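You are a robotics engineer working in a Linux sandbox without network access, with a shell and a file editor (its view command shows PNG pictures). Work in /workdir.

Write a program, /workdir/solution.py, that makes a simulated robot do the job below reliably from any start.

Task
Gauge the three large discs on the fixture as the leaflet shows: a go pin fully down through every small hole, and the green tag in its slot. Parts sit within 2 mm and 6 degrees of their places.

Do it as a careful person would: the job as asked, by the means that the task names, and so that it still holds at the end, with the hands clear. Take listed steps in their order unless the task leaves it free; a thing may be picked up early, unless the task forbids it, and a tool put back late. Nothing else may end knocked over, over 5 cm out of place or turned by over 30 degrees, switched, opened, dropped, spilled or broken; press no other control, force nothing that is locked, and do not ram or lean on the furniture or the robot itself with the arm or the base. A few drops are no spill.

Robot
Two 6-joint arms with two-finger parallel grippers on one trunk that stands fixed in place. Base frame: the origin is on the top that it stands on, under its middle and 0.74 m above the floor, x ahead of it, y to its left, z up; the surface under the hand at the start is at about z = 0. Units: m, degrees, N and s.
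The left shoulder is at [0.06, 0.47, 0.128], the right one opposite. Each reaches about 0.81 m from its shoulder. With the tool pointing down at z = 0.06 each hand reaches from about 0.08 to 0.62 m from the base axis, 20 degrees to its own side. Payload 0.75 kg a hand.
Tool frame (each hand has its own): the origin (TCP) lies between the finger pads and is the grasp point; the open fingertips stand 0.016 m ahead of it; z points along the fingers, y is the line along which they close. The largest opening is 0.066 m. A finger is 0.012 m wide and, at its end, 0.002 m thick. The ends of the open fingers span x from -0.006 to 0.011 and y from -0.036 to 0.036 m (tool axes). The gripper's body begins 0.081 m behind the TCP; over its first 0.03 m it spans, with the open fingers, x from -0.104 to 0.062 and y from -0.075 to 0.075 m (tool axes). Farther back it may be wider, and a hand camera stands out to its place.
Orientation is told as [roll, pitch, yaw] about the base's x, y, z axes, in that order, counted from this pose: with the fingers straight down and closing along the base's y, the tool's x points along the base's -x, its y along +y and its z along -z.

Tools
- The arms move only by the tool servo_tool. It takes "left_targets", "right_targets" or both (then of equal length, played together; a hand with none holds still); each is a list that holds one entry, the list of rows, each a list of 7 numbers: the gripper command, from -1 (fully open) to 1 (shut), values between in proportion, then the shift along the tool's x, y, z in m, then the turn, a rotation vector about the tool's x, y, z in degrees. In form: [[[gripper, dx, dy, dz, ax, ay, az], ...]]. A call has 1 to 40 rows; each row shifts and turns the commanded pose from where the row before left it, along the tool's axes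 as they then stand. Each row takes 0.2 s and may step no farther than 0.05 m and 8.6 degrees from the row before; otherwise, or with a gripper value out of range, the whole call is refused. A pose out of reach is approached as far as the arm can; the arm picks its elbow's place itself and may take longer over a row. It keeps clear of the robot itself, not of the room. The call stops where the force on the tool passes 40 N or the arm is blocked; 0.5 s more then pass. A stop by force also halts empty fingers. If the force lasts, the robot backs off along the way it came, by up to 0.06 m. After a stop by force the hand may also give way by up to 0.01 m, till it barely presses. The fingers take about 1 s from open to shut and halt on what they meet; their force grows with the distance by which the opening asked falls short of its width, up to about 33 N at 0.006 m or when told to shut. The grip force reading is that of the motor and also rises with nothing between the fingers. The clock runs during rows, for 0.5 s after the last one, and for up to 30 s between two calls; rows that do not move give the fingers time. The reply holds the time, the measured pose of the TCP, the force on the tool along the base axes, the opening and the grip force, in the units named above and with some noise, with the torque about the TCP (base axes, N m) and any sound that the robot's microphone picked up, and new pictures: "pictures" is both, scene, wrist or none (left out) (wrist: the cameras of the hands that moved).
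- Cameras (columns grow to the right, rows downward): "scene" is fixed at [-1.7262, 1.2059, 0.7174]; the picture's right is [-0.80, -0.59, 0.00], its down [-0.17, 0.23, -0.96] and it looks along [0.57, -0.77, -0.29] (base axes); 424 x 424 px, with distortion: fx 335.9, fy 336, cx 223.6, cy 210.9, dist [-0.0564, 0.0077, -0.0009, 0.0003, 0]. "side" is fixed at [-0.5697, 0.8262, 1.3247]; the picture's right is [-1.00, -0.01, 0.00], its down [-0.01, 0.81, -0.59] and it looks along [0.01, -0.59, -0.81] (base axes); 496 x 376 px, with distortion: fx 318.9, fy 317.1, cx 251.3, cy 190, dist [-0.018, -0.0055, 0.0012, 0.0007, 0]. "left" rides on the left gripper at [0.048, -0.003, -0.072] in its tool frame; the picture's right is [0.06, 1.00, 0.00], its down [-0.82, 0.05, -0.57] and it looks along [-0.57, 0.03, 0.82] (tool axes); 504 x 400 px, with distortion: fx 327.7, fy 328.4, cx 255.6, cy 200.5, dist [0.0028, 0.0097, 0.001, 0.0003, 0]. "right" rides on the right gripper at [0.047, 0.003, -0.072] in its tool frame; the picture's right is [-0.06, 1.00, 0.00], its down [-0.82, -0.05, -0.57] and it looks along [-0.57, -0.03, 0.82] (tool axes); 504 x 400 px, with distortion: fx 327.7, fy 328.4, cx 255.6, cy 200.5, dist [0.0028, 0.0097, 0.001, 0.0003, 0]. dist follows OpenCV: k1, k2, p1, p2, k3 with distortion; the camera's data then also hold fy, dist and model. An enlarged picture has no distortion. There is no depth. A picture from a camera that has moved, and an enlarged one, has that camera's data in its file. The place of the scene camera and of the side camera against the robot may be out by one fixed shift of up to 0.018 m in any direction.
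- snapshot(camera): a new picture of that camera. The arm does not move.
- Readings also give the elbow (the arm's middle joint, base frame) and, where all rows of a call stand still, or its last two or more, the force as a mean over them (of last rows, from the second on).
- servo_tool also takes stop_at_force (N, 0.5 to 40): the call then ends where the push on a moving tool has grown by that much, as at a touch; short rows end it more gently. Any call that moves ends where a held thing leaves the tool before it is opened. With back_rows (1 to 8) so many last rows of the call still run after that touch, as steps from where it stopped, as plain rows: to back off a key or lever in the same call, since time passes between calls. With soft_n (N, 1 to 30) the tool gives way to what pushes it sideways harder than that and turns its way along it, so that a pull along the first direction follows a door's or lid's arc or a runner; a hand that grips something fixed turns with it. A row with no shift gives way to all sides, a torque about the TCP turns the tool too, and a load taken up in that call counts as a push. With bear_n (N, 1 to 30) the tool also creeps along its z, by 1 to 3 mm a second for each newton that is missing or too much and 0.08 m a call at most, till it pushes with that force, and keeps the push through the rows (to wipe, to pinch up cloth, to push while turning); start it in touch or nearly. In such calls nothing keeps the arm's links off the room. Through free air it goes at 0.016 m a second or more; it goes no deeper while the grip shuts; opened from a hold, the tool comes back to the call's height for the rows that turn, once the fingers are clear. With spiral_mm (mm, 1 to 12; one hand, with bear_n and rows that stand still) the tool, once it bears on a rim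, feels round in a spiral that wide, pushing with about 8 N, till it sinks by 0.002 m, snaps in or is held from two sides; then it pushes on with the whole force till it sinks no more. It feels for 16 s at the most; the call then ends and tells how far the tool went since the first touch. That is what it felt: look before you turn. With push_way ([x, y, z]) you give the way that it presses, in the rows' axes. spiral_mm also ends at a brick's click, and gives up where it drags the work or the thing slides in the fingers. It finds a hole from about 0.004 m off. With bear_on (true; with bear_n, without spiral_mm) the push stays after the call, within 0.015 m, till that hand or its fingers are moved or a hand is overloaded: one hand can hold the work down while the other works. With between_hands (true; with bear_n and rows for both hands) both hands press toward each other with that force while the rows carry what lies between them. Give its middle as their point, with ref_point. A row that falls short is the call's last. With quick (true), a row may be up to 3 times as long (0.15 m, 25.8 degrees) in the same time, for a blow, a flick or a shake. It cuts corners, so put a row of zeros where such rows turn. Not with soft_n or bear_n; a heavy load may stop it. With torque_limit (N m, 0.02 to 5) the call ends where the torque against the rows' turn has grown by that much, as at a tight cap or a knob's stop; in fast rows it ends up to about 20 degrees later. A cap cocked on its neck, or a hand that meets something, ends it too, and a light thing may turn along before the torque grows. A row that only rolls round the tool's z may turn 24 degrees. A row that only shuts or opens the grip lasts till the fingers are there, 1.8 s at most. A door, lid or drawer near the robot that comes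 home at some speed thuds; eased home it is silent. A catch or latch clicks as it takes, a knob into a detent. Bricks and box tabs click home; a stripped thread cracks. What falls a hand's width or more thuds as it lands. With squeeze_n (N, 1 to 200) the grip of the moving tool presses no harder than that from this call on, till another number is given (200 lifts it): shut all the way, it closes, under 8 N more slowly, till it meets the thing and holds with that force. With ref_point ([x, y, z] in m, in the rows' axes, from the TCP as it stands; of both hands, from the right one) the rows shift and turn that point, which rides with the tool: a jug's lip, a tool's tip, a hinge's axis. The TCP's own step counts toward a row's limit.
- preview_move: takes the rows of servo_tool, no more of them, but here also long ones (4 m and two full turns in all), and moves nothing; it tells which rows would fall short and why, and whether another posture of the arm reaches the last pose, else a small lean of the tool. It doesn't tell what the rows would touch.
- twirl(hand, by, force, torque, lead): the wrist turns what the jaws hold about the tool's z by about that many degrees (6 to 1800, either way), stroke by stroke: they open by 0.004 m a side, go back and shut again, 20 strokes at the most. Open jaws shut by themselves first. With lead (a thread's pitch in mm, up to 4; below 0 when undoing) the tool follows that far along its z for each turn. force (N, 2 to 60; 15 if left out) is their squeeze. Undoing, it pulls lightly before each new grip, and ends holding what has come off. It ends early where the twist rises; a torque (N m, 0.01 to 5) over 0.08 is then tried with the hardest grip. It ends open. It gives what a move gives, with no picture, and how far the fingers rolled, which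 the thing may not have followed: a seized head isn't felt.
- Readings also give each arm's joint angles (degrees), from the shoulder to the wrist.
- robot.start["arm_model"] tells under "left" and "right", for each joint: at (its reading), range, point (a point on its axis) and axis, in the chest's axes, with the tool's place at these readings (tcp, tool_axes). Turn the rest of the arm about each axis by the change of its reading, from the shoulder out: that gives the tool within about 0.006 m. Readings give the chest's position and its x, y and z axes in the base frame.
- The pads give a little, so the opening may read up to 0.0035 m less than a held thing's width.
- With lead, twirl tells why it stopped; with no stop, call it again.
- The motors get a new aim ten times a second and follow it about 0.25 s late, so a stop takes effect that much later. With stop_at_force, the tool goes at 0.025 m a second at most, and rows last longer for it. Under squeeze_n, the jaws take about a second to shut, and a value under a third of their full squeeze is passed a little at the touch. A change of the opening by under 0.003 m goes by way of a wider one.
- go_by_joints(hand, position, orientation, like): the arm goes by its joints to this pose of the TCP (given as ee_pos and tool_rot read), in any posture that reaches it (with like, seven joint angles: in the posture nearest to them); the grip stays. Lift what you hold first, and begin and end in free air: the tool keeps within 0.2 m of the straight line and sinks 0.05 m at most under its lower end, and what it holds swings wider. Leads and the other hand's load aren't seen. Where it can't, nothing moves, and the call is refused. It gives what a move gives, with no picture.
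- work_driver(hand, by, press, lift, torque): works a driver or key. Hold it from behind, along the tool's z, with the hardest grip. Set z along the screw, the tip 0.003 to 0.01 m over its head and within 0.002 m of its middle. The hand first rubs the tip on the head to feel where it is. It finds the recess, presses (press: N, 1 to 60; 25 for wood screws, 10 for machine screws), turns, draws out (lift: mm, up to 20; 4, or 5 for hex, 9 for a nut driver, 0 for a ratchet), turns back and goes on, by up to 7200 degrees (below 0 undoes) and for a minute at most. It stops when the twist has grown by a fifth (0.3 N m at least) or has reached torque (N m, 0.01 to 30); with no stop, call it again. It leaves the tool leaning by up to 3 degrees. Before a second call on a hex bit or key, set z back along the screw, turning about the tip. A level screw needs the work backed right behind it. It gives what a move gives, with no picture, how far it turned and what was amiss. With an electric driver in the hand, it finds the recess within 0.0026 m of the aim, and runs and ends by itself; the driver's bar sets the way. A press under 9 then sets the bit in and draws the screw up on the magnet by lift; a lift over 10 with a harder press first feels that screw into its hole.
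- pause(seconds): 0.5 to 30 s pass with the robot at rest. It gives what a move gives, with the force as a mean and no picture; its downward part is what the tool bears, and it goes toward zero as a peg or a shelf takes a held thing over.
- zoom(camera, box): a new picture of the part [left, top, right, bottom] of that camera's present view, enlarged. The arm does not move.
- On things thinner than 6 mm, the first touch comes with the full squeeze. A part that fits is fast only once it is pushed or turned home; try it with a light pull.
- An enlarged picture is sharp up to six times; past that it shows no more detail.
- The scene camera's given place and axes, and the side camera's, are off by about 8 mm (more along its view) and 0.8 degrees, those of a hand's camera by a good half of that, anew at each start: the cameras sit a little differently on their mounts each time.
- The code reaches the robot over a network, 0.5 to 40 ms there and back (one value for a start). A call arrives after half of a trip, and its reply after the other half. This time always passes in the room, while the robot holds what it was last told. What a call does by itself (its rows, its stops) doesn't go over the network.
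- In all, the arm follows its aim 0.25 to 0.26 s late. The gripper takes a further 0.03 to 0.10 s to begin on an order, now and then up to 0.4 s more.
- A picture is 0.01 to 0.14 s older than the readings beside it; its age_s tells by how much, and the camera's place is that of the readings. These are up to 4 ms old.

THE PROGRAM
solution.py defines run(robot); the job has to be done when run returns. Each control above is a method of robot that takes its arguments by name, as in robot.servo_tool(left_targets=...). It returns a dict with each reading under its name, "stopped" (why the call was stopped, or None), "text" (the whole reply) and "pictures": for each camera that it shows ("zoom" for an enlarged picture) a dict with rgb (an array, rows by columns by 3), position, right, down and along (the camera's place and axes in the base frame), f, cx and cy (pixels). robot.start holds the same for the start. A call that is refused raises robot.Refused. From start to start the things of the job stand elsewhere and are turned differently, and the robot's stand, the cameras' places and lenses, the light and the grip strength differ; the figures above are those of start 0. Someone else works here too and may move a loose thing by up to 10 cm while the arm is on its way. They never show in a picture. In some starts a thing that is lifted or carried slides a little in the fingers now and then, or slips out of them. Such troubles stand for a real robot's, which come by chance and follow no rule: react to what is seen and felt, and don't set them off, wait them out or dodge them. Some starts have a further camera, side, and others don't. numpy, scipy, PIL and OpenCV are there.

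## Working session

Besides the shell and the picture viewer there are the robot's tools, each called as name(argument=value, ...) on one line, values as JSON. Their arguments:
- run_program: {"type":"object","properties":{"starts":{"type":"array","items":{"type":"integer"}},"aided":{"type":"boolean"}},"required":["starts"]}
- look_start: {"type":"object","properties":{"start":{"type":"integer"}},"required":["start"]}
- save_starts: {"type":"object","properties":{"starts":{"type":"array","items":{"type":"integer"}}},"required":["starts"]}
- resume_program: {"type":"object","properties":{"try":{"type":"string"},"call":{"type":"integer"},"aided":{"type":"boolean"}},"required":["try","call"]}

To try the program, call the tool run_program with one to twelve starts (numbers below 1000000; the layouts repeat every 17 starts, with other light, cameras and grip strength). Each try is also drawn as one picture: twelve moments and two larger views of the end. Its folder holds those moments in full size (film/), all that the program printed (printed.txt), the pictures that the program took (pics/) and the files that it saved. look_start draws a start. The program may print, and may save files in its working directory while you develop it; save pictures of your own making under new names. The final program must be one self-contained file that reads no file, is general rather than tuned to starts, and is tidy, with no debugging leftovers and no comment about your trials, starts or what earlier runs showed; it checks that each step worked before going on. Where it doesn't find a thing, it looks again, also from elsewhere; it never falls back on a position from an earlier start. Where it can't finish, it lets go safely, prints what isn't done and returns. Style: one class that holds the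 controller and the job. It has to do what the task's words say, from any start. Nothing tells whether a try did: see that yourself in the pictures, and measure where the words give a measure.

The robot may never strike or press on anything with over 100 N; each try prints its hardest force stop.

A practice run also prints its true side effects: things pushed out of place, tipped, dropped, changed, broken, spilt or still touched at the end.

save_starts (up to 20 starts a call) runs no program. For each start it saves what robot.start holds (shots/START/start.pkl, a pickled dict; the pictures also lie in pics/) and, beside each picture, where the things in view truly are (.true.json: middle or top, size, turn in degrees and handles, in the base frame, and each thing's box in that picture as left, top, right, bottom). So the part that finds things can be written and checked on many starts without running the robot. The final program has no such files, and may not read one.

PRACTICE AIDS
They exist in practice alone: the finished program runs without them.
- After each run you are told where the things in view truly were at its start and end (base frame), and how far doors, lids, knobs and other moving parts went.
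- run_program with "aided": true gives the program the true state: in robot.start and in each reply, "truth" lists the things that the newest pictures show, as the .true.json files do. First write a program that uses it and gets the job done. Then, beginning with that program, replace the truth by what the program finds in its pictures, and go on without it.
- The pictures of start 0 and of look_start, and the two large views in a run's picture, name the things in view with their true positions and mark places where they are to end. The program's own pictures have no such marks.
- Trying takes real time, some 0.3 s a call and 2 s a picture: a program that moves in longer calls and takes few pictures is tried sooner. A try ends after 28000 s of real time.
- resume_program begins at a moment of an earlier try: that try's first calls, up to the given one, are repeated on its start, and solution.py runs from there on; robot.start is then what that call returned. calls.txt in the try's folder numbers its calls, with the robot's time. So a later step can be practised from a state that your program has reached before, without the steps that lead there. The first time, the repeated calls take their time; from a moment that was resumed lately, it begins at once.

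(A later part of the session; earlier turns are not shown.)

```bash
cd /workdir && ls && wc -l src/*.py && cat src/a_head.py
```

```text
__pycache__
base.py
drops.py
ed.py
fake.py
g1.py
g2.py
g3.py
g4.py
g4b.py
g5.py
g6.py
g7.py
geo.py
lag.py
mk.sh
mkresume.py
mont.py
my
nt.sh
off.py
pics
pl.py
runs
shots
show.py
sm.py
solution.py
src
start0
t1.py
t10.py
t11.py
t12.py
t13.py
t14.py
t15.py
t16.py
t17.py
t18.py
t19.py
t2.py
t20.py
t3.py
t4.py
t5.py
t6.py
t7.py
t8.py
t9.py
   519 src/a_head.py
   417 src/a_head_v2.py
   439 src/a_head_v3.py
   446 src/a_head_v4.py
   516 src/a_head_v5.py
   804 src/b_job.py
   409 src/b_job_v1.py
   494 src/b_job_v2.py
   528 src/b_job_v3.py
   553 src/b_job_v4.py
   751 src/b_job_v5.py
   198 src/c_dev.py
     5 src/e0.py
    17 src/e1.py
    27 src/e2.py
    23 src/e3.py
    12 src/e4.py
    17 src/e5.py
    20 src/e6.py
    29 src/e7.py
    13 src/e8.py
     9 src/e9.py
  6246 total
"""Hole check: a disc and three go pins on each nest of the fixture, then the tag in its slot.

Lengths are in mm and angles in degrees; poses are 4 x 4 matrices. All things are found by
laying their outlines over the pictures of the hand cameras. The same pictures tell how far
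each arm truly is from its readings.
"""
from functools import lru_cache
from itertools import product
from types import SimpleNamespace

import cv2
import numpy as np
from numpy.linalg import inv, norm
from scipy.ndimage import gaussian_filter1d, maximum_filter1d
from scipy.spatial.transform import Rotation

HANDS = ("left", "right")
SIDE = {"left": 1.0, "right": -1.0}

# The arm and its hand.
UPPER_ARM, ELBOW_CRANK, FOREARM, HAND = 305.85, 11.227, 300.0, 199.7
JOINT_LOW = np.array([-170.0, -100.0, 35.0, -120.0, 12.0, -168.0])
JOINT_HIGH = np.array([170.0, 66.0, 167.0, 120.0, 122.0, 168.0])
OPEN = 66.0
FINGERTIP = 16.0
FINGERTIPS = np.array([(x, 0, FINGERTIP) for x in (-1.5, 3.5, 8.5)])
PINCH = np.array([2.5, 0.0, 8.0])
GRIPPER_BODY = np.array([(x, y, -81) for x in np.linspace(-104, 62, 13) for y in np.linspace(-75, 75, 11)
                         if abs(x) < 40 or abs(y) < 35] + [(0, 0, -HAND)])

# The parts, each with its origin in the middle of its foot.
DISC_RADIUS, DISC_HEIGHT, HOLE_CIRCLE, HOLE_RADIUS = 21.9, 5.0, 15.73, 3.04
PIN_LENGTH, SHANK_LENGTH, SHANK_RADIUS, HANDLE_RADIUS = 50.0, 18.0, 2.62, 5.9
TAG_HALF_WIDTH, TAG_HALF_THICK, TAG_HEIGHT = 25.0, 1.1, 56.0
TAG_PRINT = [(0, y, z) for y in range(-18, 19) for z in range(33, 52, 2)]

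# The three stations: half depth, half width and height of the plate, and the places on it.
PLATES = {"fixture": (42.0, 150.0, 16.7), "rack": (57.5, 57.5, 16.5), "stand": (72.5, 75.0, 9.2)}
NESTS = ((0.0, 110.0), (0.0, 30.0), (0.0, -50.0))
NEST_RADIUS, NEST_TOP, SPIGOT_TOP = 20.75, 32.0, 40.4
SLOT, SLOT_TOP, SLOT_FLOOR = (10.0, -113.0), 34.0, 20.0
PEGS = ((40.0, 40.0), (-35.0, 40.0), (-35.0, -40.0))
PEG_SEAT, PEG_TOP = 23.7, 31.1
TAG_HOLDER, TAG_HOLDER_TOP, TAG_HOLDER_FLOOR = (40.0, -38.0), 22.0, 13.0
RACK_HOLES = tuple((x, y) for x in (-36.0, 0.0, 36.0) for y in (-36.0, 0.0, 36.0))
RACK_FLOOR = 5.0


# ---------------------------------------------------------------- poses and the arm

def pose(shift=(0, 0, 0), turn=(0, 0, 0)):
    """The pose with that origin and that rotation vector."""
    result = np.eye(4)
    result[:3, :3] = Rotation.from_rotvec(np.radians(turn)).as_matrix()
    result[:3, 3] = shift
    return result


def twist(of):
    """Shift and rotation vector of a pose."""
    return np.r_[of[:3, 3], np.degrees(Rotation.from_matrix(of[:3, :3]).as_rotvec())]


def upright(xy, z=0.0, yaw=0.0):
    return pose((xy[0], xy[1], z), (0, 0, yaw))


def raised(of, by):
    return pose((0, 0, by)) @ of


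def carry(by, points):
    return np.asarray(points, float) @ by[:3, :3].T + by[:3, 3]


def wrap(angle, period=360.0):
    return (angle + period / 2) % period - period / 2


def bearing(vector):
    return np.degrees(np.arctan2(vector[1], vector[0]))


def towards(angle):
    return np.array([np.cos(np.radians(angle)), np.sin(np.radians(angle))])


def tilt(of):
    return np.degrees(np.arccos(np.clip(of[2, 2], -1, 1)))


def hand_pose(point, heading, lean):
    """The tool pinching at a point, its fingers leaning from plumb towards a heading."""
    return pose(point, (0, 0, heading)) @ pose(turn=(0, 180 - lean, 0)) @ pose(-PINCH)


def forward(arm, q):
    """The tool's pose at six joint angles."""
    spin = -SIDE[arm.name]
    upper, fore = np.radians([q[1] + ELBOW_CRANK, q[1] + q[2]])
    wrist = (UPPER_ARM * np.sin(upper) + FOREARM * np.sin(fore), 0,
             UPPER_ARM * np.cos(upper) + FOREARM * np.cos(fore))
    hand = np.eye(4)
    hand[:3, :3] = Rotation.from_euler("ZYZ", [spin * q[3], q[4], spin * q[5]], True).as_matrix()
    hand[:3, 3] = HAND * hand[:3, 2]
    return pose(arm.shoulder, (0, 0, spin * q[0])) @ pose(wrist, (0, q[1] + q[2], 0)) @ hand


def inverse(arm, tool):
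    """The six joint angles for a pose of the tool, with the elbow up."""
    spin = -SIDE[arm.name]
    wrist = tool[:3, 3] - HAND * tool[:3, 2] - arm.shoulder
    cosine = (wrist @ wrist - UPPER_ARM ** 2 - FOREARM ** 2) / (2 * UPPER_ARM * FOREARM)
    bend = np.arccos(np.clip(cosine, -1, 1))
    upper = (np.arctan2(norm(wrist[:2]), wrist[2])
             - np.arctan2(FOREARM * np.sin(bend), UPPER_ARM + FOREARM * np.cos(bend)))
    waist, upper, bend = bearing(wrist), np.degrees(upper), np.degrees(bend)
    forearm = Rotation.from_euler("ZY", [waist, upper + bend], True)
    roll, pitch, turn = (forearm.inv() * Rotation.from_matrix(tool[:3, :3])).as_euler("ZYZ", True)
    return np.array([spin * waist, upper - ELBOW_CRANK, bend + ELBOW_CRANK,
                     spin * roll, pitch, spin * turn])


# ---------------------------------------------------------------- outlines of the things
# A shape is a list of edges and a list of convex solids that may hide them. Each row of an
# edge is a point, the way along the edge, the contrast (1: brighter on its left, -1: darker,
# 0: either) and how far off the model may be there. Each row of a solid is a bounding plane.

def ring(xy, z, radius, contrast=0, slop=0.1, count=None):
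    angle = np.linspace(0, 2 * np.pi, count or int(12 + 2.5 * radius), endpoint=False)
    c, s, one = np.cos(angle), np.sin(angle), np.ones_like(angle)
    return np.c_[xy[0] + radius * c, xy[1] + radius * s, z * one, -s, c, 0 * one,
                 contrast * one, slop * one]


def stroke(start, end, contrast=0, slop=0.1, spacing=2.5):
    start, way = np.asarray(start, float), np.subtract(end, start)
    count = max(int(norm(way) / spacing) + 1, 4)
    points = start + np.outer((np.arange(count) + 0.5) / count, way)
    return np.c_[points, np.tile(np.r_[way / norm(way), contrast, slop], (count, 1))]


def frame(xy, z, half_x, half_y, contrast=0, slop=0.1, corner=0.0, spacing=2.5):
    """A level rectangle without its corners."""
    ends = [np.array([xy[0] + i * half_x, xy[1] + j * half_y, z])
            for i, j in ((-1, -1), (1, -1), (1, 1), (-1, 1), (-1, -1))]
    cuts = [corner * (b - a) / norm(b - a) for a, b in zip(ends, ends[1:])]
    return np.vstack([stroke(a + cut, b - cut, contrast, slop, spacing)
                      for a, b, cut in zip(ends, ends[1:], cuts)])


def rod(eye, radius, low, high, slop):
    """The outline of a cylinder round the z axis. Each end is its z, its radius and the z where its chamfer begins."""
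    half = np.degrees(np.arccos(min(radius / norm(eye[:2]), 1.0)))
    sides = [radius * towards(bearing(eye) + sign * half) for sign in (-1, 1)]
    edges = [stroke((*xy, low[2]), (*xy, high[2]), 0, slop, 1.5) for xy in sides]
    for z, end_radius, shoulder in (low, high):
        outer, inner = ring((0, 0), shoulder, radius, 0, 1.5 * slop, 28), ring((0, 0), z, end_radius, 0, 1.5 * slop, 28)
        out, sight = outer[:, :2] / radius, eye - outer[:, :3]
        sideways = (out * sight[:, :2]).sum(1)
        endways = np.sign(z - shoulder) * sight[:, 2]
        chamfer_seen = sideways * abs(z - shoulder) + endways * (radius - end_radius) > 0
        edges += [outer[chamfer_seen != (sideways > 0)], inner[chamfer_seen != (endways > 0)]]
    return edges


def drum(xy, low, high, radius):
    sides = [(*towards(a), 0, -radius - towards(a) @ xy) for a in range(0, 360, 20)]
    return np.array(sides + [(0, 0, -1, low), (0, 0, 1, -high)])


def block(xy, low, high, half_x, half_y):
    return np.array([(1, 0, 0, -xy[0] - half_x), (-1, 0, 0, xy[0] - half_x),
                     (0, 1, 0, -xy[1] - half_y), (0, -1, 0, xy[1] - half_y),
                     (0, 0, -1, low), (0, 0, 1, -high)], float)


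def hole_places(xy=(0.0, 0.0)):
    return [np.add(xy, HOLE_CIRCLE * towards(angle)) for angle in (120, 0, 240)]


def disc_shape(eye):
    """Only the upper face has a dark recess round the bore."""
    z, bore = (DISC_HEIGHT, 8.92) if eye[2] > 0 else (0.0, 6.2)
    edges = [ring((0, 0), abs(z - 0.15), DISC_RADIUS - 0.15, 0, 0.2), ring((0, 0), z, bore, -bool(z), 0.05)]
    edges += [ring(xy, z, HOLE_RADIUS, 0, 0.05) for xy in hole_places()]
    return edges, [drum((0, 0), 0, DISC_HEIGHT, DISC_RADIUS)]


def pin_shape(eye):
    edges = rod(eye, SHANK_RADIUS, (0, 1.3, 2), (SHANK_LENGTH + 2, 1, SHANK_LENGTH), 0.06)
    edges += rod(eye, HANDLE_RADIUS, (SHANK_LENGTH, 4.6, SHANK_LENGTH + 1.3), (PIN_LENGTH, 5.2, PIN_LENGTH - 0.7), 0.12)
    return edges, [drum((0, 0), SHANK_LENGTH + 1.3, PIN_LENGTH - 0.7, HANDLE_RADIUS),
                   drum((0, 0), 2, SHANK_LENGTH, SHANK_RADIUS)]


def tag_shape(eye):
    near_x, near_y = np.copysign([TAG_HALF_THICK, TAG_HALF_WIDTH], eye[:2])
    edges = [frame((0, 0), z, TAG_HALF_THICK, TAG_HALF_WIDTH, 0, 0.15, 0.3, 5) for z in (0, TAG_HEIGHT)]
    edges += [stroke((*xy, 1), (*xy, TAG_HEIGHT - 1), 0, 0.15, 5) for xy in ((near_x, -near_y), (-near_x, near_y))]
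    return edges, [block((0, 0), 0, TAG_HEIGHT, TAG_HALF_THICK, TAG_HALF_WIDTH)]


DISC_TURNS = [pose(turn=(0, 0, turn)) for turn in sorted(range(-60, 60, 10), key=abs)]
PART_SHAPES = {"disc": disc_shape, "pin": pin_shape, "tag": tag_shape}
# The corners of each part's body; a pin's body is its handle.
BODIES = {"disc": np.vstack([ring((0, 0), z, DISC_RADIUS, count=20)[:, :3] for z in (0, DISC_HEIGHT)]),
          "pin": np.vstack([ring((0, 0), z, HANDLE_RADIUS, count=12)[:, :3] for z in (SHANK_LENGTH + 0.7, PIN_LENGTH - 0.3)]),
          "tag": np.array([(x, y, z) for x in (-1, 1) for y in (-1, 0, 1) for z in (0, 0.5, 1)])
          * (TAG_HALF_THICK, TAG_HALF_WIDTH, TAG_HEIGHT)}
MIDDLES = {kind: pose(corners.mean(0)) for kind, corners in BODIES.items()}


def station_shape(name):
    half_x, half_y, top = PLATES[name]
    edges = [frame((0, 0), top, half_x, half_y, 0 if name == "fixture" else 1, 0.25, 4)]
    solids = [block((0, 0), 0, top, half_x, half_y)]
    if name == "fixture":
        for xy in NESTS:
            edges += [ring(xy, NEST_TOP, NEST_RADIUS, 1, 0.12), ring(xy, SPIGOT_TOP, 4.25, 0, 0.2)]
            edges += [ring(hole, NEST_TOP, 2.8, -1) for hole in hole_places(xy)]
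            solids += [drum(xy, 0, NEST_TOP, NEST_RADIUS), drum(xy, top, SPIGOT_TOP, 6)]
        edges += [frame(SLOT, SLOT_TOP, 9, 31, 1, 0.25, 3), frame(SLOT, SLOT_TOP, 1.55, 25.6, -1, 0.25)]
        solids.append(block(SLOT, top, SLOT_TOP, 9, 31))
    elif name == "stand":
        for xy in PEGS:
            edges.append(ring(xy, PEG_TOP, 4.25))
            solids += [drum(xy, top, PEG_SEAT, 12), drum(xy, top, PEG_TOP, 5)]
        edges.append(frame(TAG_HOLDER, TAG_HOLDER_TOP, 9, 31, 0, 0.3, 3))
        solids.append(block(TAG_HOLDER, top, TAG_HOLDER_TOP, 9, 31))
    else:
        edges += [ring(xy, top + 0.3, 3.3, -1, 0.15) for xy in RACK_HOLES]
    if name != "fixture":
        edges.append(frame((0, 0), 0.3, half_x, half_y, 0, 0.4, 4))
    return edges, solids


def placed(shape, at):
    edges = [np.c_[carry(at, e[:, :3]), e[:, 3:6] @ at[:3, :3].T, e[:, 6:]] for e in shape[0]]
    return edges, [solid @ inv(at) for solid in shape[1]]


def finger_outline(opening, side):
    """Corners of a finger's outline as the hand camera sees it, in the tool's frame."""
    y = opening / 2 - 0.075
    corners = np.array([(17.2, y + 22.1, -29), (8.53, y + 1.6, FINGERTIP), (8.53, y, FINGERTIP),
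                        (-1.47, y, FINGERTIP), (-21.4, y + 5.6, -39)])
    return corners * (1, side, 1)


@lru_cache
def hand_points(opening):
    """Points on the outside of the fingers and of the gripper's body, in the tool's frame."""
    tip = np.array([corner + (0, y, 0) for corner in FINGERTIPS for y in (0, 2)])
    root = np.array([(x, y, -45) for x in (-23, 0, 20) for y in (6, 29)])
    finger = np.linspace(tip, root, 8).reshape(-1, 3) + (0, opening / 2, 0)
    return np.vstack([finger, finger * (1, -1, 1), GRIPPER_BODY])


def gaps(points, solids):
    """How far each solid is from the nearest of the points; below 0 where one lies inside it."""
    starts = np.cumsum([0] + [len(solid) for solid in solids[:-1]])
    planes = np.vstack(solids)
    return np.maximum.reduceat(planes[:, :3] @ points.T + planes[:, 3:], starts).min(1)


def crowding(points, solids):
    """A cost that passes 1 where a point touches a solid."""
    return np.exp(-gaps(points, solids) / 2.5).sum()


# ---------------------------------------------------------------- pictures

def make_view(picture):
    rgb = cv2.GaussianBlur(np.asarray(picture["rgb"], np.float32), (0, 0), 0.6)
    softer = cv2.GaussianBlur(rgb, (0, 0), 1.6)
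    return SimpleNamespace(
        rgb=rgb, soft=cv2.GaussianBlur(rgb, (0, 0), 1.0), free=np.ones(rgb.shape[:2], np.uint8),
        slopes=[cv2.Sobel(softer, -1, *order, scale=0.125) for order in ((1, 0), (0, 1))],
        focal=np.array([picture["f"], picture.get("fy", picture["f"])]),
        centre=np.array([picture["cx"], picture["cy"]]), dist=picture.get("dist", np.zeros(5)))


def project(view, points):
    """Pixels of points given in the camera's frame."""
    x, y = np.moveaxis(points[..., :2] / np.maximum(points[..., 2:], 1.0), -1, 0)
    k1, k2, p1, p2, _ = view.dist
    r2 = np.minimum(x * x + y * y, 1.5)
    near = r2 < 1.5
    scale = 1 + k1 * r2 + k2 * r2 * r2
    bent = np.stack([x * scale + near * (2 * p1 * x * y + p2 * (r2 + 2 * x * x)),
                     y * scale + near * (2 * p2 * x * y + p1 * (r2 + 2 * y * y))], -1)
    return np.clip(view.centre + view.focal * bent, -2e4, 2e4)


def sample(image, pixels, border=cv2.BORDER_CONSTANT):
    """Values of an image at a grid or a list of pixels."""
    grid = np.asarray(pixels, np.float32)
    values = cv2.remap(image, grid.reshape(len(grid), -1, 2), None, cv2.INTER_LINEAR, None, border)
    return values.reshape(grid.shape[:-1] + image.shape[2:])


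def silhouette(view, corners):
    return cv2.convexHull(project(view, corners).round().astype(np.int32))


def cover(view, polygon):
    """Mark a polygon of pixels, and a margin round it, as not free."""
    cv2.fillPoly(view.free, [polygon], 0)
    cv2.polylines(view.free, [polygon], True, 0, int(4 + view.focal[0] / 100))
    for slope in view.slopes:
        slope[view.free == 0] = 0


def colours(view, pixels):
    """Which pixels are free, which of these show the blue bench and which something green, and their shade."""
    red, green, blue = np.moveaxis(sample(view.soft, pixels) + 1, -1, 0)
    free = sample(view.free, pixels) > 0
    return SimpleNamespace(free=free, bench=free & (blue > 1.45 * red) & (blue > 1.1 * green),
                           green=free & (green > 1.13 * blue) & (green > 1.04 * red), shade=green)


def green_patches(view):
    """A picture in which each patch of green has its own number, and the sizes of the patches."""
    green = colours(view, np.indices(view.free.shape[::-1]).T).green
    numbers = cv2.connectedComponents(np.uint8(green))[1]
    return numbers, np.bincount(numbers.ravel())


def overlap(view, corners):
    """How well, from 0 to 1, a body's silhouette agrees with the green patches that it touches."""
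    numbers, sizes = view.patches
    inside = cv2.fillConvexPoly(np.zeros_like(view.free), silhouette(view, corners), 1) & view.free
    hits = np.bincount(numbers[inside > 0], minlength=len(sizes))
    return hits[1:].sum() / (hits[0] + sizes[1:][hits[1:] > 0].sum() + 30)


def unhidden(points, eye, solids):
    """Which points the eye sees past the solids."""
    seen = np.ones(len(points), bool)
    for solid in solids:
        at_eye = solid[:, :3] @ eye + solid[:, 3] + 0.25
        rate = (points - eye) @ solid[:, :3].T
        rate[np.abs(rate) < 1e-9] = 1e-9
        crossing = -at_eye / rate
        enters = np.where(rate < 0, crossing, 0).max(1)
        leaves = np.where(rate > 0, crossing, 1).min(1)
        seen &= enters >= np.minimum(leaves, 1)
    return seen


def visible_edges(view, edges, at):
    """The rows of edges that lie in the free part of a view, their pixels and left normals."""
    points = carry(at, edges[:, :3])
    pixels = project(view, points)
    along = project(view, carry(at, edges[:, :3] + 0.1 * edges[:, 3:6])) - pixels
    length = norm(along, axis=1) + 1e-9
    size = np.array(view.free.shape[::-1])
    keep = np.all((pixels > 3) & (pixels < size - 4), 1) & (points[:, 2] > 15)
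    keep &= length * points[:, 2] / view.focal[0] > 0.015
    if keep.any():
        keep &= sample(view.free, pixels) > 0
    normals = along[:, ::-1] * (1, -1) / length[:, None]
    return edges[keep], pixels[keep], normals[keep]


def edges_across(view, pixels, normals, contrast, reach):
    """Offsets and strengths of the four clearest steps in colour along each normal."""
    steps = np.arange(-np.ceil(reach) - 3, np.ceil(reach) + 3.1, 0.5)
    line = pixels[:, None] + steps[:, None] * normals[:, None]
    aside = normals[:, None, ::-1] * (1, -1)
    colour = sum(sample(view.rgb, line + k * aside, cv2.BORDER_REPLICATE) for k in (-1, 0, 1)) / 3
    slope = 2 * gaussian_filter1d(colour, 1.4, axis=1, order=1)
    strength = norm(slope, axis=2) / np.sqrt(3)
    before, after = np.roll(strength, 1, 1), np.roll(strength, -1, 1)
    peak = (strength > before) & (strength >= after) & (np.abs(steps) <= reach + 1)
    peak &= (strength > 1.8) & (strength > 0.3 * maximum_filter1d(strength, 21, axis=1))
    peak &= (contrast[:, None] * slope.sum(2) >= 0) & (sample(view.free, line) > 0)
    offsets = steps + 0.25 * (before - after) / np.minimum(before + after - 2 * strength, -1e-6)
    best = np.argsort(-strength * peak, axis=1)[:, :4]
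    return np.take_along_axis(offsets * peak, best, 1), np.take_along_axis(strength * peak, best, 1)


def outline(view, shape, at):
    edges = np.vstack(shape[0])
    return visible_edges(view, edges[unhidden(edges[:, :3], inv(at)[:3, 3], shape[1])], at)


def evidence(view, edges, grid, normals):
    """From 0 to 1, how clearly each row of edges shows at each pixel in its row of the grid."""
    gx, gy = (sample(slope, grid) for slope in view.slopes)
    nx, ny = normals.astype(np.float32).T[:, :, None, None]
    slope, skew = gx * nx + gy * ny, gx * ny - gy * nx
    strength = np.maximum(norm(slope, axis=2) - norm(skew, axis=2), 0)
    strength *= edges[:, 6:7] * slope.sum(2) >= 0
    return strength / (strength + 6)


def slide_onto(view, shape, at, reach):
    """Shift a shape across the view, by up to reach pixels, to where most edges lie under it."""
    edges, pixels, normals = outline(view, shape, at)
    if len(edges) < 10:
        return at
    depth = carry(at, edges[:, :3])[:, 2]
    ticks = np.arange(-(reach // 2), reach // 2 + 1) * 2.0
    shifts = np.stack(np.meshgrid(ticks, ticks), -1).reshape(-1, 2)
    grid = pixels[:, None] + shifts * (np.median(depth) / depth)[:, None, None]
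    score = evidence(view, edges, grid, normals).sum(0) * (1 - 0.1 * (norm(shifts, axis=1) / reach) ** 2)
    return pose((*(shifts[score.argmax()] * np.median(depth) / view.focal), 0)) @ at


def clearness(view, shape, at, length):
    """From 0 to about 1, how clearly and how much of an outline of about that length shows."""
    edges, pixels, normals = outline(view, shape, at)
    if len(edges) == 0:
        return 0.0
    spaced = np.unique(pixels * at[2, 3] / view.focal // 2, axis=0, return_index=True)[1]
    return 2 * evidence(view, edges, pixels[:, None], normals)[spaced].sum() / (len(spaced) + length / 2)


def fit_shape(views, shape, at, doubt, pivot=np.eye(4), reaches=(8, 4, 2), expected=None):
    """Refine the pose of a shape in the camera's frame so that its edges lie on those seen.

    doubt is how far it may be from the expected pose, along and about the pivot's axes.
    Gives the pose, its covariance at the pivot, and the number and share of edges that fit.
    """
    all_edges = np.vstack(shape[0])
    expected = at if expected is None else expected
    prior = np.diag(1.0 / np.square(doubt))
    for reach in reaches:
        in_sight = all_edges[unhidden(all_edges[:, :3], inv(at)[:3, 3], shape[1])]
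        nudged = [at @ pivot @ pose(d[:3], d[3:]) @ inv(pivot) for d in 0.01 * np.eye(6)]
        found = []
        for view in views:
            edges, pixels, normals = visible_edges(view, in_sight, at)
            if len(edges) == 0:
                continue
            span = reach * np.sqrt(view.focal[0] / 330)
            rates = [((project(view, carry(p, edges[:, :3])) - pixels) * normals).sum(1) / 0.01
                     for p in nudged]
            blur = np.hypot(0.35, edges[:, 7] * view.focal[0] / carry(at, edges[:, :3])[:, 2])
            found.append((*edges_across(view, pixels, normals, edges[:, 6], span),
                          np.transpose(rates), blur, np.full(len(edges), span)))
        if sum(len(item[0]) for item in found) < 12:
            return SimpleNamespace(pose=at, covariance=inv(prior), count=0, misses=0, share=0.0, surprise=0.0)
        offsets, strength, rates, blur, span = (np.concatenate(c) for c in zip(*found))
        so_far = twist(inv(pivot) @ inv(expected) @ at @ pivot)
        step = np.zeros(6)
        for share in (0.5, 0.4, 0.3, 0.2, 0.15, 0.1):
            width = np.hypot(blur, share * span)[:, None]
            miss = offsets - (rates @ step)[:, None]
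            weight = strength / (strength + 4) * np.exp(-0.25 * (miss / width) ** 2)
            weight /= (weight.sum(1, keepdims=True) + 0.15) * 3 * width ** 2
            information = rates.T @ (rates * weight.sum(1)[:, None]) + prior
            step = np.linalg.solve(information, rates.T @ (weight * offsets).sum(1) - prior @ so_far)
        at = at @ pivot @ pose(step[:3], step[3:]) @ inv(pivot)
    fits = ((np.abs(offsets - (rates @ step)[:, None]) < 2 * blur[:, None]) & (strength > 0)).any(1)
    return SimpleNamespace(pose=at, covariance=inv(information), count=fits.sum(), misses=(~fits).sum(),
                           share=fits.mean(), surprise=np.square((so_far + step) / doubt).sum())


def merit(fit):
    """How strongly the edges speak for a fit, less how unlikely its pose was."""
    return fit.count - 2 * fit.misses - 1.5 * fit.surprise


def judge(view, kind, shape, at):
    """A score up to about 1 for how well a part's outline and colour show at a pose."""
    if kind == "disc":
        return clearness(view, shape, at, 260) * (abs(at[:3, 2] @ at[:3, 3]) > 0.4 * norm(at[:3, 3]))
    return 0.65 * clearness(view, shape, at, 130) + 0.35 * overlap(view, carry(at, BODIES[kind]))


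def fit_loose(views, kind, shape, at):
    """Fit a part that may lie any way up, from a rough pose. Gives its score and its pose."""
    view, middle, doubt = views[-1], MIDDLES[kind], [12, 12, 12, 10, 10, 0.1 if kind == "pin" else 10]
    at = fit_shape(views[:1], shape, at, doubt, middle, (5, 3)).pose
    shape = PART_SHAPES[kind](inv(at)[:3, 3])
    if kind == "disc":
        at = max(at @ DISC_TURNS, key=lambda turned: judge(views[0], kind, shape, turned))
    at = fit_shape(views, shape, at, doubt, middle, (5, 4, 3, 2)).pose
    flipped = at @ middle @ pose(turn=(180, 0, 0)) @ inv(middle)
    if kind == "tag" and abs(inv(at)[0, 3]) > 0.2 * norm(at[:3, 3]):
        at = max(at, flipped, key=lambda way: sample(view.rgb, project(view, carry(way, TAG_PRINT))).std(0).sum())
    elif kind == "disc" and inv(at)[2, 3] > 0 and clearness(view, (shape[0][1:2], []), at, 60) < 0.2:
        at = flipped
    return judge(view, kind, PART_SHAPES[kind](inv(at)[:3, 3]), at), at


def plate_candidates(view, camera, name, around):
    """Likely poses of a station's plate: patches of its size and shade that the bench surrounds."""
    half_x, half_y, top = PLATES[name]
    cell = 3.0
    ticks = np.arange(-130, 131) * cell
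    xs, ys = np.meshgrid(around[0] + ticks, around[1] + ticks)
    seen = colours(view, project(view, carry(inv(camera), np.stack([xs, ys, np.full_like(xs, top)], -1))))
    if seen.bench.sum() < 100:
        return []
    pale = seen.shade > np.median(seen.shade[seen.bench])
    match = np.where(pale == (name != "fixture"), 1.0, 0.3 if name == "fixture" else -0.3)
    inside = (seen.free * np.where(seen.bench, -1.0, match)).astype(np.float32)
    outside = (seen.free * np.where(seen.bench, 0.5, -2.0)).astype(np.float32)
    reach = int(np.hypot(half_x + 18, half_y + 18) / cell) + 1
    u, v = np.meshgrid(*[np.arange(-reach, reach + 1) * cell] * 2)
    found = []
    for yaw in range(-90, 90, 4):
        c, s = towards(yaw)
        beyond = np.maximum(np.abs(c * u + s * v) - half_x, np.abs(c * v - s * u) - half_y)
        plate, border = np.float32(beyond < 0), np.float32((beyond > 3) & (beyond < 18))
        score = (cv2.filter2D(inside, -1, plate) + cv2.filter2D(outside, -1, border)) / plate.sum()
        peaks = (score == cv2.dilate(score, np.ones((25, 25)))) & (score > 0.35)
        found += [(s, x, y, yaw) for s, x, y in zip(score[peaks], xs[peaks], ys[peaks])]
    kept = []
    for _, x, y, yaw in sorted(found, reverse=True):
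        if len(kept) < 3 and all(np.hypot(x - k[0], y - k[1]) > 60 for k in kept):
            kept.append((x, y, yaw))
    turns = range(0, 360, 180 if name == "fixture" else 90)
    return [upright((x, y), 0, yaw + turn) for x, y, yaw in kept for turn in turns]
```

```bash
cd /workdir && sed -n 1,420p src/b_job.py
```

```text
# ---------------------------------------------------------------- the job

# How each part is handled. The point pinched lies at height, by back towards the hand, and by under over the
# ground when the part lies flat. headings and lean are the hand's, in the part's frame. width is the part's;
# opening and release are the fingers' before the pick and after letting go, and clear is how far over the
# grip they are free of the part. After a turn by period it looks the same again. It sits depth deep in its
# seat, has that much play across the fingers, and stays put in them up to that push.
STYLES = {
    "disc": SimpleNamespace(
        height=5.5, back=0.0, under=5.5, headings=range(-180, 180, 10), lean=5, width=2 * DISC_RADIUS,
        opening=62.0, release=56.0, clear=18.0, period=120, depth=SPIGOT_TOP - NEST_TOP, play=2.0, push=12.0),
    "pin": SimpleNamespace(
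        height=36.0, back=0.0, under=5.5, headings=range(-180, 180, 10), lean=25, width=2 * HANDLE_RADIUS,
        opening=26.0, release=20.0, clear=32.0, period=10, depth=SHANK_LENGTH, play=0.3, push=9.0),
    "tag": SimpleNamespace(
        height=36.0, back=16.0, under=36.0, headings=(-90, 90), lean=20, width=2 * TAG_HALF_THICK,
        opening=24.0, release=10.0, clear=36.0, period=180, depth=SLOT_TOP - SLOT_FLOOR, play=0.03, push=9.0),
    "fallen tag": SimpleNamespace(
        height=36.0, back=0.0, under=1.5, headings=(0, 180), lean=25, width=2 * TAG_HALF_WIDTH,
        opening=OPEN, release=60.0, clear=30.0, period=180, depth=SLOT_TOP - SLOT_FLOOR, play=1.0, push=8.0),
}
BENCH = np.array([(0, 0, 1, 0.0)])
# The robot's pole and the feet of its arms.
TRUNK = [drum((-15, 0), 0, 80, 48), drum((-15, 0), 0, 1000, 30)] + [
    drum((60, y), 0, top, radius) for y in (-470, 470) for top, radius in ((84, 110), (150, 45))]
DETOUR = np.array([-0.6, -1.6, -1.2, 1.2, -1.2, 1.2])
WOBBLE = np.array([1.2, 1.2, 1.2, 0.5, 0.5, 0.5])
CLEAR_HEIGHT = 90.0
BEARING_FORCE = 10.5
AWKWARD = 5.0
MOST_TRIES = 30
BENCH_GRID = np.stack(np.meshgrid(np.arange(0, 480, 10), np.arange(-500, 501, 10), [0.0]), -1)[:, :, 0]
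SLIPS = sorted(((turn, slide) for turn in range(-30, 31, 6) for slide in range(-4, 13, 4)), key=norm)
HEIGHTS = [pose((0, 0, height)) for height in (0, 4, 8, 13)]
SLANTS = [np.eye(4)] + [pose(turn=(*(slant * towards(way)), 0)) for slant in (22, 48) for way in range(0, 360, 45)]
RESTS = {"disc": SLANTS + [pose(turn=(*(70 * towards(way)), 0)) for way in range(0, 360, 20)],
         "pin": [upright((0, 0), 0, way) @ pose(turn=(0, slant, 0)) for slant in range(0, 181, 30)
                 for way in range(0, 360, 15 if slant % 180 else 360)],
         "tag": [slant @ upright((0, 0), 0, way) @ pose(turn=(0, 90, 0)) for slant in SLANTS for way in range(0, 180, 15)]
         + [upright((0, 0), 0, way) @ pose(turn=(edge, 0, 0)) for edge in (0, 90) for way in range(0, 180, 15)]}
SEARCH_POINTS = {"stand": ((190, 300), (80, 280), (300, 320), (280, 440), (200, 180)),
                 "rack": ((200, -290), (80, -280), (310, -300), (280, -440), (200, -180)),
                 "fixture": ((210, 0), (130, 0), (290, 0), (210, 90), (210, -90))}


def read_pose(reading, hand):
    tool = pose(1000 * np.array(reading[hand + "_ee_pos"]))
    tool[:3, :3] = Rotation.from_euler("xyz", reading[hand + "_tool_rot"], True).as_matrix() * (-1, 1, -1)
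    return tool


def cheapest(options):
    return min(options, key=lambda option: option[0], default=(np.inf, None))


class GaugeJob:
    """Controls the arms, one at a time, and does the job.

    Each arm has a Kalman filter. Its state is the errors of the six joints, of the shoulder's
    place (3) and of the hand's pose (6), then place and turn of each station as that arm sees it.
    """

    def __init__(self, robot):
        self.robot, self.reading = robot, robot.start
        spread = np.r_[[2.5] * 6, [5.0] * 3, WOBBLE, [100.0] * 9]
        self.arms = left, right = [
            SimpleNamespace(name=hand, shoulder=np.array([60, SIDE[hand] * 470, 128.0]), state=np.zeros(24),
                            doubt=np.diag(spread ** 2), aim=read_pose(robot.start, hand), trim=np.zeros(6),
                            opening=OPEN, mount=None, held=None, gripped=None, looked_from=None) for hand in HANDS]
        self.arm = left
        self.stations = self.fixture, self.rack, self.stand = [
            SimpleNamespace(name=name, states=np.arange(3) + 15 + 3 * index) for index, name in enumerate(PLATES)]
        self.bare = np.zeros(BENCH_GRID.shape[:2], np.uint8)
        self.parts, self.failed_grips = [], []
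        for peg, nest in zip(PEGS, NESTS):
            self.add_part("disc", left, self.stand, upright(peg, PEG_SEAT), upright(nest, NEST_TOP))
            for hole in hole_places(nest):
                self.add_part("pin", right, self.rack, upright(RACK_HOLES[len(self.every("pin"))], RACK_FLOOR),
                              upright(hole, NEST_TOP + DISC_HEIGHT - SHANK_LENGTH))
        self.add_part("tag", left, self.stand, upright(TAG_HOLDER, TAG_HOLDER_FLOOR), upright(SLOT, SLOT_FLOOR))

    def add_part(self, kind, arm, home, at, seat):
        """Note a part, in the order of the job. Its pose is in the frame of its home: a station or an arm."""
        self.parts.append(SimpleNamespace(
            name=f"{kind} {len(self.every(kind)) + 1}", number=len(self.parts), kind=kind, style=STYLES[kind],
            arm=arm, home=home, pose=at, seat=seat, turn_known=False, astray=False, tries=0, stalls=[]))

    def every(self, kind):
        return [part for part in self.parts if part.kind == kind]

    def free_arms(self):
        return [arm for arm in self.arms if arm.held is None]

    def is_placed(self, part):
        return any(part.home is station for station in self.stations)

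    # ------------------------------------------------------------ where things truly are

    def joints(self):
        return inverse(self.arm, read_pose(self.reading, self.arm.name))

    def tool(self, state=None):
        error = self.arm.state if state is None else state
        return pose(error[6:9]) @ forward(self.arm, self.joints() + error[:6]) @ pose(error[9:12], error[12:15])

    def joints_for(self, tool):
        """The joint readings at which the tool truly has that pose."""
        error = self.arm.state
        return inverse(self.arm, pose(-error[6:9]) @ tool @ inv(pose(error[9:12], error[12:15]))) - error[:6]

    def camera(self, state=None):
        return self.tool(state) @ self.arm.mount

    def place_of(self, station, state=None):
        x, y, yaw = (self.arm.state if state is None else state)[station.states]
        return upright((x, y), 0, yaw)

    def pose_of(self, part):
        return (self.tool() if part.home is self.arm else self.place_of(part.home)) @ part.pose

    def width(self):
        return 1000 * self.reading[self.arm.name + "_gripper_width"]

    def bearing_force(self):
        """How hard the hand seems to press down; friction alone makes it up to 6 N."""
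        return self.reading[self.arm.name + "_force"][2]

    def forget(self, travel):
        """The farther the arm has moved, the less the last picture tells about its error."""
        arm, kept = self.arm, np.exp(-(travel + 2.0) / 150)
        joints, local = np.arange(6), np.arange(9, 15)
        arm.state[local] *= kept
        arm.doubt[local] *= kept
        arm.doubt[:, local] *= kept
        arm.doubt[local, local] += (1 - kept ** 2) * WOBBLE ** 2
        arm.doubt[joints, joints] += (1 - kept) * 0.05 ** 2

    def learn(self, station, fit, pivot):
        """Kalman step: take in the pose at which the hand camera has seen a station."""
        def miss(state):
            return twist(inv(fit.pose @ pivot) @ inv(self.camera(state)) @ self.place_of(station, state) @ pivot)
        arm, state = self.arm, self.arm.state
        if station is not self.fixture:
            arm.doubt[station.states, station.states] += 3.0 ** 2
        noise = fit.covariance + np.diag([0.05] * 3 + [0.08] * 3) ** 2
        for _ in range(3):
            error = miss(state)
            rates = np.transpose([(miss(state + nudge) - error) / 0.01 for nudge in 0.01 * np.eye(len(state))])
            gain = arm.doubt @ rates.T @ inv(rates @ arm.doubt @ rates.T + noise)
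            state = arm.state - gain @ (error + rates @ (arm.state - state))
        rest = np.eye(len(state)) - gain @ rates
        arm.state, arm.doubt = state, rest @ arm.doubt @ rest.T + gain @ noise @ gain.T

    def obstacles(self, without):
        """The solids of the bench, the stations and the parts on them, but for one part."""
        shapes = [placed(station_shape(station.name), self.place_of(station)) for station in self.stations]
        shapes += [placed(PART_SHAPES[part.kind](np.full(3, 100.0)), self.pose_of(part)) for part in self.parts
                   if part is not without and self.is_placed(part)]
        return [BENCH] + [solid for shape in shapes for solid in shape[1]]

    def strain(self, tool, opening=OPEN):
        """A cost that passes 1 where a joint is at its limit or the hand at the robot's trunk."""
        q = self.joints_for(tool) + self.arm.trim
        room = gaps(carry(forward(self.arm, q), hand_points(opening)), TRUNK)
        return np.exp(-np.r_[q - JOINT_LOW, JOINT_HIGH - q, room - 8] / 6).sum()

    def intrusion(self, tool):
        """A cost that grows as the hand reaches behind the fixture, where the leaflet leans."""
        fixture = self.place_of(self.fixture)[:3, 3]
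        x, y, z = (carry(tool, GRIPPER_BODY) - fixture).T
        return fixture.any() * max(np.minimum(x - 0.7 * z - 50, 350 - np.abs(y)).max(), 0) / 25

    # ------------------------------------------------------------ moving

    def drive(self, aims):
        """Play one row for each commanded pose. Tells whether all were played out."""
        arm = self.arm
        for first in range(0, len(aims), 40):
            rows, told, before = [], arm.aim, read_pose(self.reading, arm.name)
            for aim in aims[first:first + 40]:
                step = twist(inv(told) @ aim)
                shift, turn = step[:3].round(1), step[3:].round(2)
                told = told @ pose(shift, turn)
                rows.append(np.r_[1 - 2 * arm.opening / OPEN, shift / 1000, turn].tolist())
            self.reading, arm.aim = self.robot.servo_tool(**{arm.name + "_targets": [rows]}), told
            after = read_pose(self.reading, arm.name)
            self.forget(norm(twist(inv(before) @ after) * (1, 1, 1, 3, 3, 3)))
            if self.reading["stopped"] or "out of reach" in self.reading["text"]:
                arm.aim = after
                return False
        return True

    def glide(self, aims, pace=35.0, rest=1):
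        """Go through commanded poses in straight lines."""
        path = [self.arm.aim]
        for aim in aims:
            start = path[-1]
            step = twist(inv(start) @ aim)
            count = int(max(norm(step[:3]) / pace, norm(step[3:]) / 8)) + 1
            path += [start @ pose(*np.split(step * (k + 1) / count, 2)) for k in range(count)]
        return self.drive(path[1:] + path[-1:] * rest)

    def move(self, *tools):
        return self.glide([forward(self.arm, self.joints_for(tool) + self.arm.trim) for tool in tools])

    def travel(self, goal):
        """Go to a pose over the top of all things, with the wrist turning the way its joints allow."""
        lowest = np.vstack([hand_points(OPEN)] + ([self.arm.held.pose[:3, 3]] if self.arm.held else []))
        ends = [raised(end, max(CLEAR_HEIGHT - carry(end, lowest)[:, 2].min(), 0)) for end in (self.tool(), goal)]
        joints = np.linspace(*map(self.joints_for, ends), 6)[1:-1]
        between = [forward(self.arm, q + self.arm.state[:6]) for q in joints]
        for tool, point in zip(between, np.linspace(ends[0][:3, 3], ends[1][:3, 3], 6)[1:]):
            tool[:3, 3] = point
        return self.move(ends[0], *between, ends[1], goal) or norm(twist(inv(goal) @ self.tool())) < 30

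    def settle(self, goal, within, point=PINCH, tries=8):
        """Land on a pose until a point of the tool is within (level, upright, turn) of its place.

        Every joint arrives from the same side each time, so that its friction repeats.
        Tells whether the way was free."""
        arm = self.arm
        for attempt in range(tries):
            tool = self.tool()
            off = carry(tool, point) - carry(goal, point)
            errors = np.array([norm(off[:2]), abs(off[2]), norm(twist(inv(goal) @ tool)[3:])])
            if np.all(errors < np.array(within) * (1 + attempt / tries)):
                break
            q = self.joints_for(goal)
            aims = [forward(arm, q + arm.trim + share * DETOUR) for share in (0.5, 1, 1, 0.66, 0.33, 0)]
            if not self.glide(aims) or self.bearing_force() > BEARING_FORCE:
                return False
            arm.trim = np.clip(arm.trim + max(0.8 / (attempt + 1), 0.35) * (q - self.joints()), -3, 3)
        return True

    def ease(self, goal, point=PINCH, stride=8.0, push=BEARING_FORCE):
        """Bring a point of the tool straight up or down to a goal, in steps that put its drift right.

        The steps shorten as the hand begins to bear, and end at that push. Gives the height over the goal."""
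        arm, off = self.arm, goal - carry(self.tool(), point)
        way, aims = np.sign(off[2]), []
        if way > 0:
            # Friction changes sides when the arm begins to rise; take that up before it moves.
            q, lever = inverse(arm, arm.aim), norm(goal[:2] - arm.shoulder[:2])
            q[[1, 2, 4]] = (self.joints() + arm.trim)[[1, 2, 4]] + (-0.15 - lever / 310, -0.8, 0.25)
            aims = [forward(arm, q)]
        for _ in range(int(1.5 * abs(off[2]) / stride) + 4):
            length = min(way * off[2] + 1, stride * np.clip((push - self.bearing_force()) / 4.5, 0.3, 1))
            step = pose(np.r_[np.clip(0.5 * off[:2], -3, 3), way * length])
            played = self.glide(aims + [step @ (aims or [arm.aim])[0]], pace=5, rest=0)
            aims, off = [], goal - carry(self.tool(), point)
            if not played or way * off[2] < 1 or self.bearing_force() > push:
                break
        return -off[2]

    def rise(self, by):
        self.ease(carry(self.tool(), PINCH) + (0, 0, by))

    def set_fingers(self, opening):
        self.arm.opening = opening
        self.drive([self.arm.aim] * 2)

    def park(self):
        side = SIDE[self.arm.name]
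        for _ in range(3):
            if self.travel(hand_pose((215, side * 410, 190), -side * 30, 0)):
                break

    def change_to(self, arm):
        if arm is not self.arm:
            self.park()
            self.holds()
            self.arm = arm

    # ------------------------------------------------------------ looking

    def fit_mount(self):
        """Find from the outline of the open fingers how the camera sits on the hand."""
        arm = self.arm
        picture = self.robot.snapshot(camera=arm.name)["pictures"][arm.name]
        told = pose(1000 * np.array(picture["position"]))
        told[:3, :3] = Rotation.from_matrix(np.c_[picture["right"], picture["down"], picture["along"]]).as_matrix()
        told = inv(read_pose(self.reading, arm.name)) @ told
        outlines = [finger_outline(self.width(), side) for side in (1, -1)]
        shape = [stroke(a, b, 0, 0.02, 1.0) for corners in outlines for a, b in zip(corners, corners[1:])], []
        view = make_view(picture)
        starts = [slide_onto(view, shape, raised(inv(told), depth), 40) for depth in range(-12, 13, 6)]
        fit = max((fit_shape([view], shape, at, [6, 6, 8, 0.5, 0.5, 0.5], told, (10, 5, 3, 2), inv(told))
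                   for at in starts), key=lambda fit: fit.share)
        arm.mount = inv(fit.pose)
        return fit.share > 0.8

    def calibrate(self):
        """Fit the camera's mount; where the fingers don't stand out, try against another background."""
        side = SIDE[self.arm.name]
        for x, y in ((215, 410), (330, 440), (240, 540), (180, 300)):
            self.travel(hand_pose((x, side * y, 190), -side * 30, 0))
            if self.fit_mount():
                return
        raise RuntimeError(f"the {self.arm.name} hand's camera doesn't show its fingers")

    def views(self, focus=None, radius=32.0):
        """The hand camera's picture and, with a point to focus on, an enlarged one round it."""
        arm = self.arm
        arm.looked_from = self.tool()[:3, 3]
        views = [make_view(self.robot.snapshot(camera=arm.name)["pictures"][arm.name])]
        if focus is not None:
            point = carry(inv(self.camera()), focus)
            size = np.array(views[0].free.shape[::-1])
            half = size * np.clip(radius * views[0].focal[0] / max(point[2], 1) / size[0], 0.1, 0.4)
            middle = np.clip(project(views[0], point), half, size - half)
            box = np.r_[middle - half, middle + half].round().astype(int).tolist()
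            views.append(make_view(self.robot.zoom(camera=arm.name, box=box)["pictures"]["zoom"]))
        for view in views:
            for side in (1, -1):
                corners = finger_outline(self.width(), side)
                corners = np.vstack([corners, corners[-1] + (-25, 0, -25), corners[-1] + (-25, side * 90, -25),
                                     corners[0] + (5, side * 50, 0)])
                cover(view, project(view, carry(inv(arm.mount), corners)).round().astype(np.int32))
        return views

    def survey(self, point, distance):
        """Look at a point from high up, and note where the bench is bare."""
        self.travel(self.viewpoint(point, distance))
        views = self.views()
        seen = colours(views[0], project(views[0], carry(inv(self.camera()), BENCH_GRID)))
        self.bare[seen.free] = seen.bench[seen.free]
        return views

    def part_shape(self, part, at):
        edges, solids = PART_SHAPES[part.kind](inv(at)[:3, 3])
        return edges[:2] if part.kind == "disc" and not part.turn_known else edges, solids

    def scene(self, station, at, without=None):
        """The shape of a station with its parts; what the hand holds, or lies astray, may hide it."""
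        edges, solids = station_shape(station.name)
        for part in self.parts:
            if part is not without and part.home is station:
                shape = placed(self.part_shape(part, at @ part.pose), part.pose)
                edges, solids = edges + ([] if part.astray else shape[0]), solids + shape[1]
            elif part is not without and part is self.arm.held:
                seen = inv(self.arm.mount) @ part.pose
                solids += [solid - (0, 0, 0, 1.2) for solid in placed(self.part_shape(part, seen), inv(at) @ seen)[1]]
        return edges, solids

    def fit_station(self, station, views, at, reach):
        """Fit a station from a first guess. Gives the fit and the pivot of its covariance."""
        if reach:
            at = slide_onto(views[0], self.scene(station, at), at, reach)
        pivot = inv(at) @ inv(self.arm.mount) @ pose((0, 0, 30))
        doubt = [8.0] * 3 + [4.0] * 3 if reach else [3.0] * 3 + [1.2] * 3
        rough = fit_shape(views[:1], self.scene(station, at), at, doubt, pivot, (12, 8, 4) if reach else (8, 4)).pose
        return fit_shape(views, self.scene(station, rough), rough, doubt, pivot, (3, 2), at), pivot

    def track(self, station, views):
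        """Find a station near where it is expected and learn from that."""
        at = inv(self.camera()) @ self.place_of(station)
        fit, pivot = max((self.fit_station(station, views, at, reach) for reach in (0, 40)),
                         key=lambda found: found[0].count * found[0].share)
        if fit.share < 0.62 or fit.count < 50:
            return False
        self.learn(station, fit, pivot)
        return True

    def viewpoint(self, target, distance):
        """A comfortable pose from which the hand camera sees a point between and over the fingertips."""
        radial, options = bearing(target - self.arm.shoulder), []
        for lean in range(-30, 35, 5):
            for askew in range(-60, 61, 20):
                tool = hand_pose((0, 0, 0), radial + askew, lean)
                tool = pose(target - carry(tool @ self.arm.mount, (0, -0.15 * distance, distance))) @ tool
                outside = max(tool[0, 3] - max(target[0], 240), abs(tool[1, 3]) - 560, 0)
                options.append((self.strain(tool) + self.intrusion(tool) + (lean + outside) / 100
                                + abs(askew) / 500, tool))
        return cheapest(options)[1]

    def stand_off(self, tool, point, height):
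        """The pose that much higher from which the hand camera sees a point in the same direction."""
        way = (tool @ self.arm.mount)[:3, 3] - point
        return pose(np.r_[way[:2] / max(way[2], 0.7 * norm(way[:2])), 1] * height) @ tool

    def find(self, station):
        """Search the bench for a station. One that was seen before can't have turned far."""
        known = self.arm.state[station.states]
        points = [tuple(known[:2])] * int(known.any()) + list(SEARCH_POINTS[station.name])
        while points:
            xy = points.pop(0)
            views, camera = self.survey(np.r_[xy, 15.0], 310), self.camera()
            guesses = [guess for guess in plate_candidates(views[0], camera, station.name, xy)
                       if not known.any() or abs(wrap(bearing(guess[:, 0]) - known[2])) <= 45]
            fits = [self.fit_station(station, views, inv(camera) @ guess, 24) for guess in guesses]
            if not fits:
                continue
            fit, pivot = max(fits, key=lambda found: found[0].count * found[0].share)
            place = camera @ fit.pose
            if fit.share > 0.62 and fit.count > 180 and tilt(place) < 12:
                self.arm.state[station.states] = (*place[:2, 3], bearing(place[:, 0]))
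                self.arm.doubt[station.states, station.states] += 100.0 ** 2
                self.learn(station, fit, pivot)
                for arm in self.arms:
                    if station is not self.fixture or not arm.state[station.states].any():
                        arm.state[station.states] = self.arm.state[station.states]
                return
            if norm(guesses[0][:2, 3] - xy) > 30 and isinstance(xy, tuple):
                points.insert(0, guesses[0][:2, 3])
        raise RuntimeError(f"the {station.name} was not found")

    def measure(self, part, views):
        """Measure how a disc is turned on its station, or how deep another part sits. Tells if it is there."""
        station = inv(self.camera()) @ self.place_of(part.home)
        solids, fits = self.scene(part.home, station, part)[1], []
        for change in DISC_TURNS if part.kind == "disc" else HEIGHTS:
            guess = part.pose @ change
            edges, own = PART_SHAPES[part.kind](inv(station @ guess)[:3, 3])
            fits.append(fit_shape(views, (edges, own + [solid @ guess for solid in solids]), station @ guess,
                                  [0.4, 0.4, 1, 1, 1, 6 if part.kind == "disc" else 1], reaches=(5, 3, 2)))
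        fit = max(fits, key=lambda fit: fit.share + 0.08 * (fit is fits[0]))
        if fit.share > 0.55:
            part.pose, part.turn_known = inv(station) @ fit.pose, True
```

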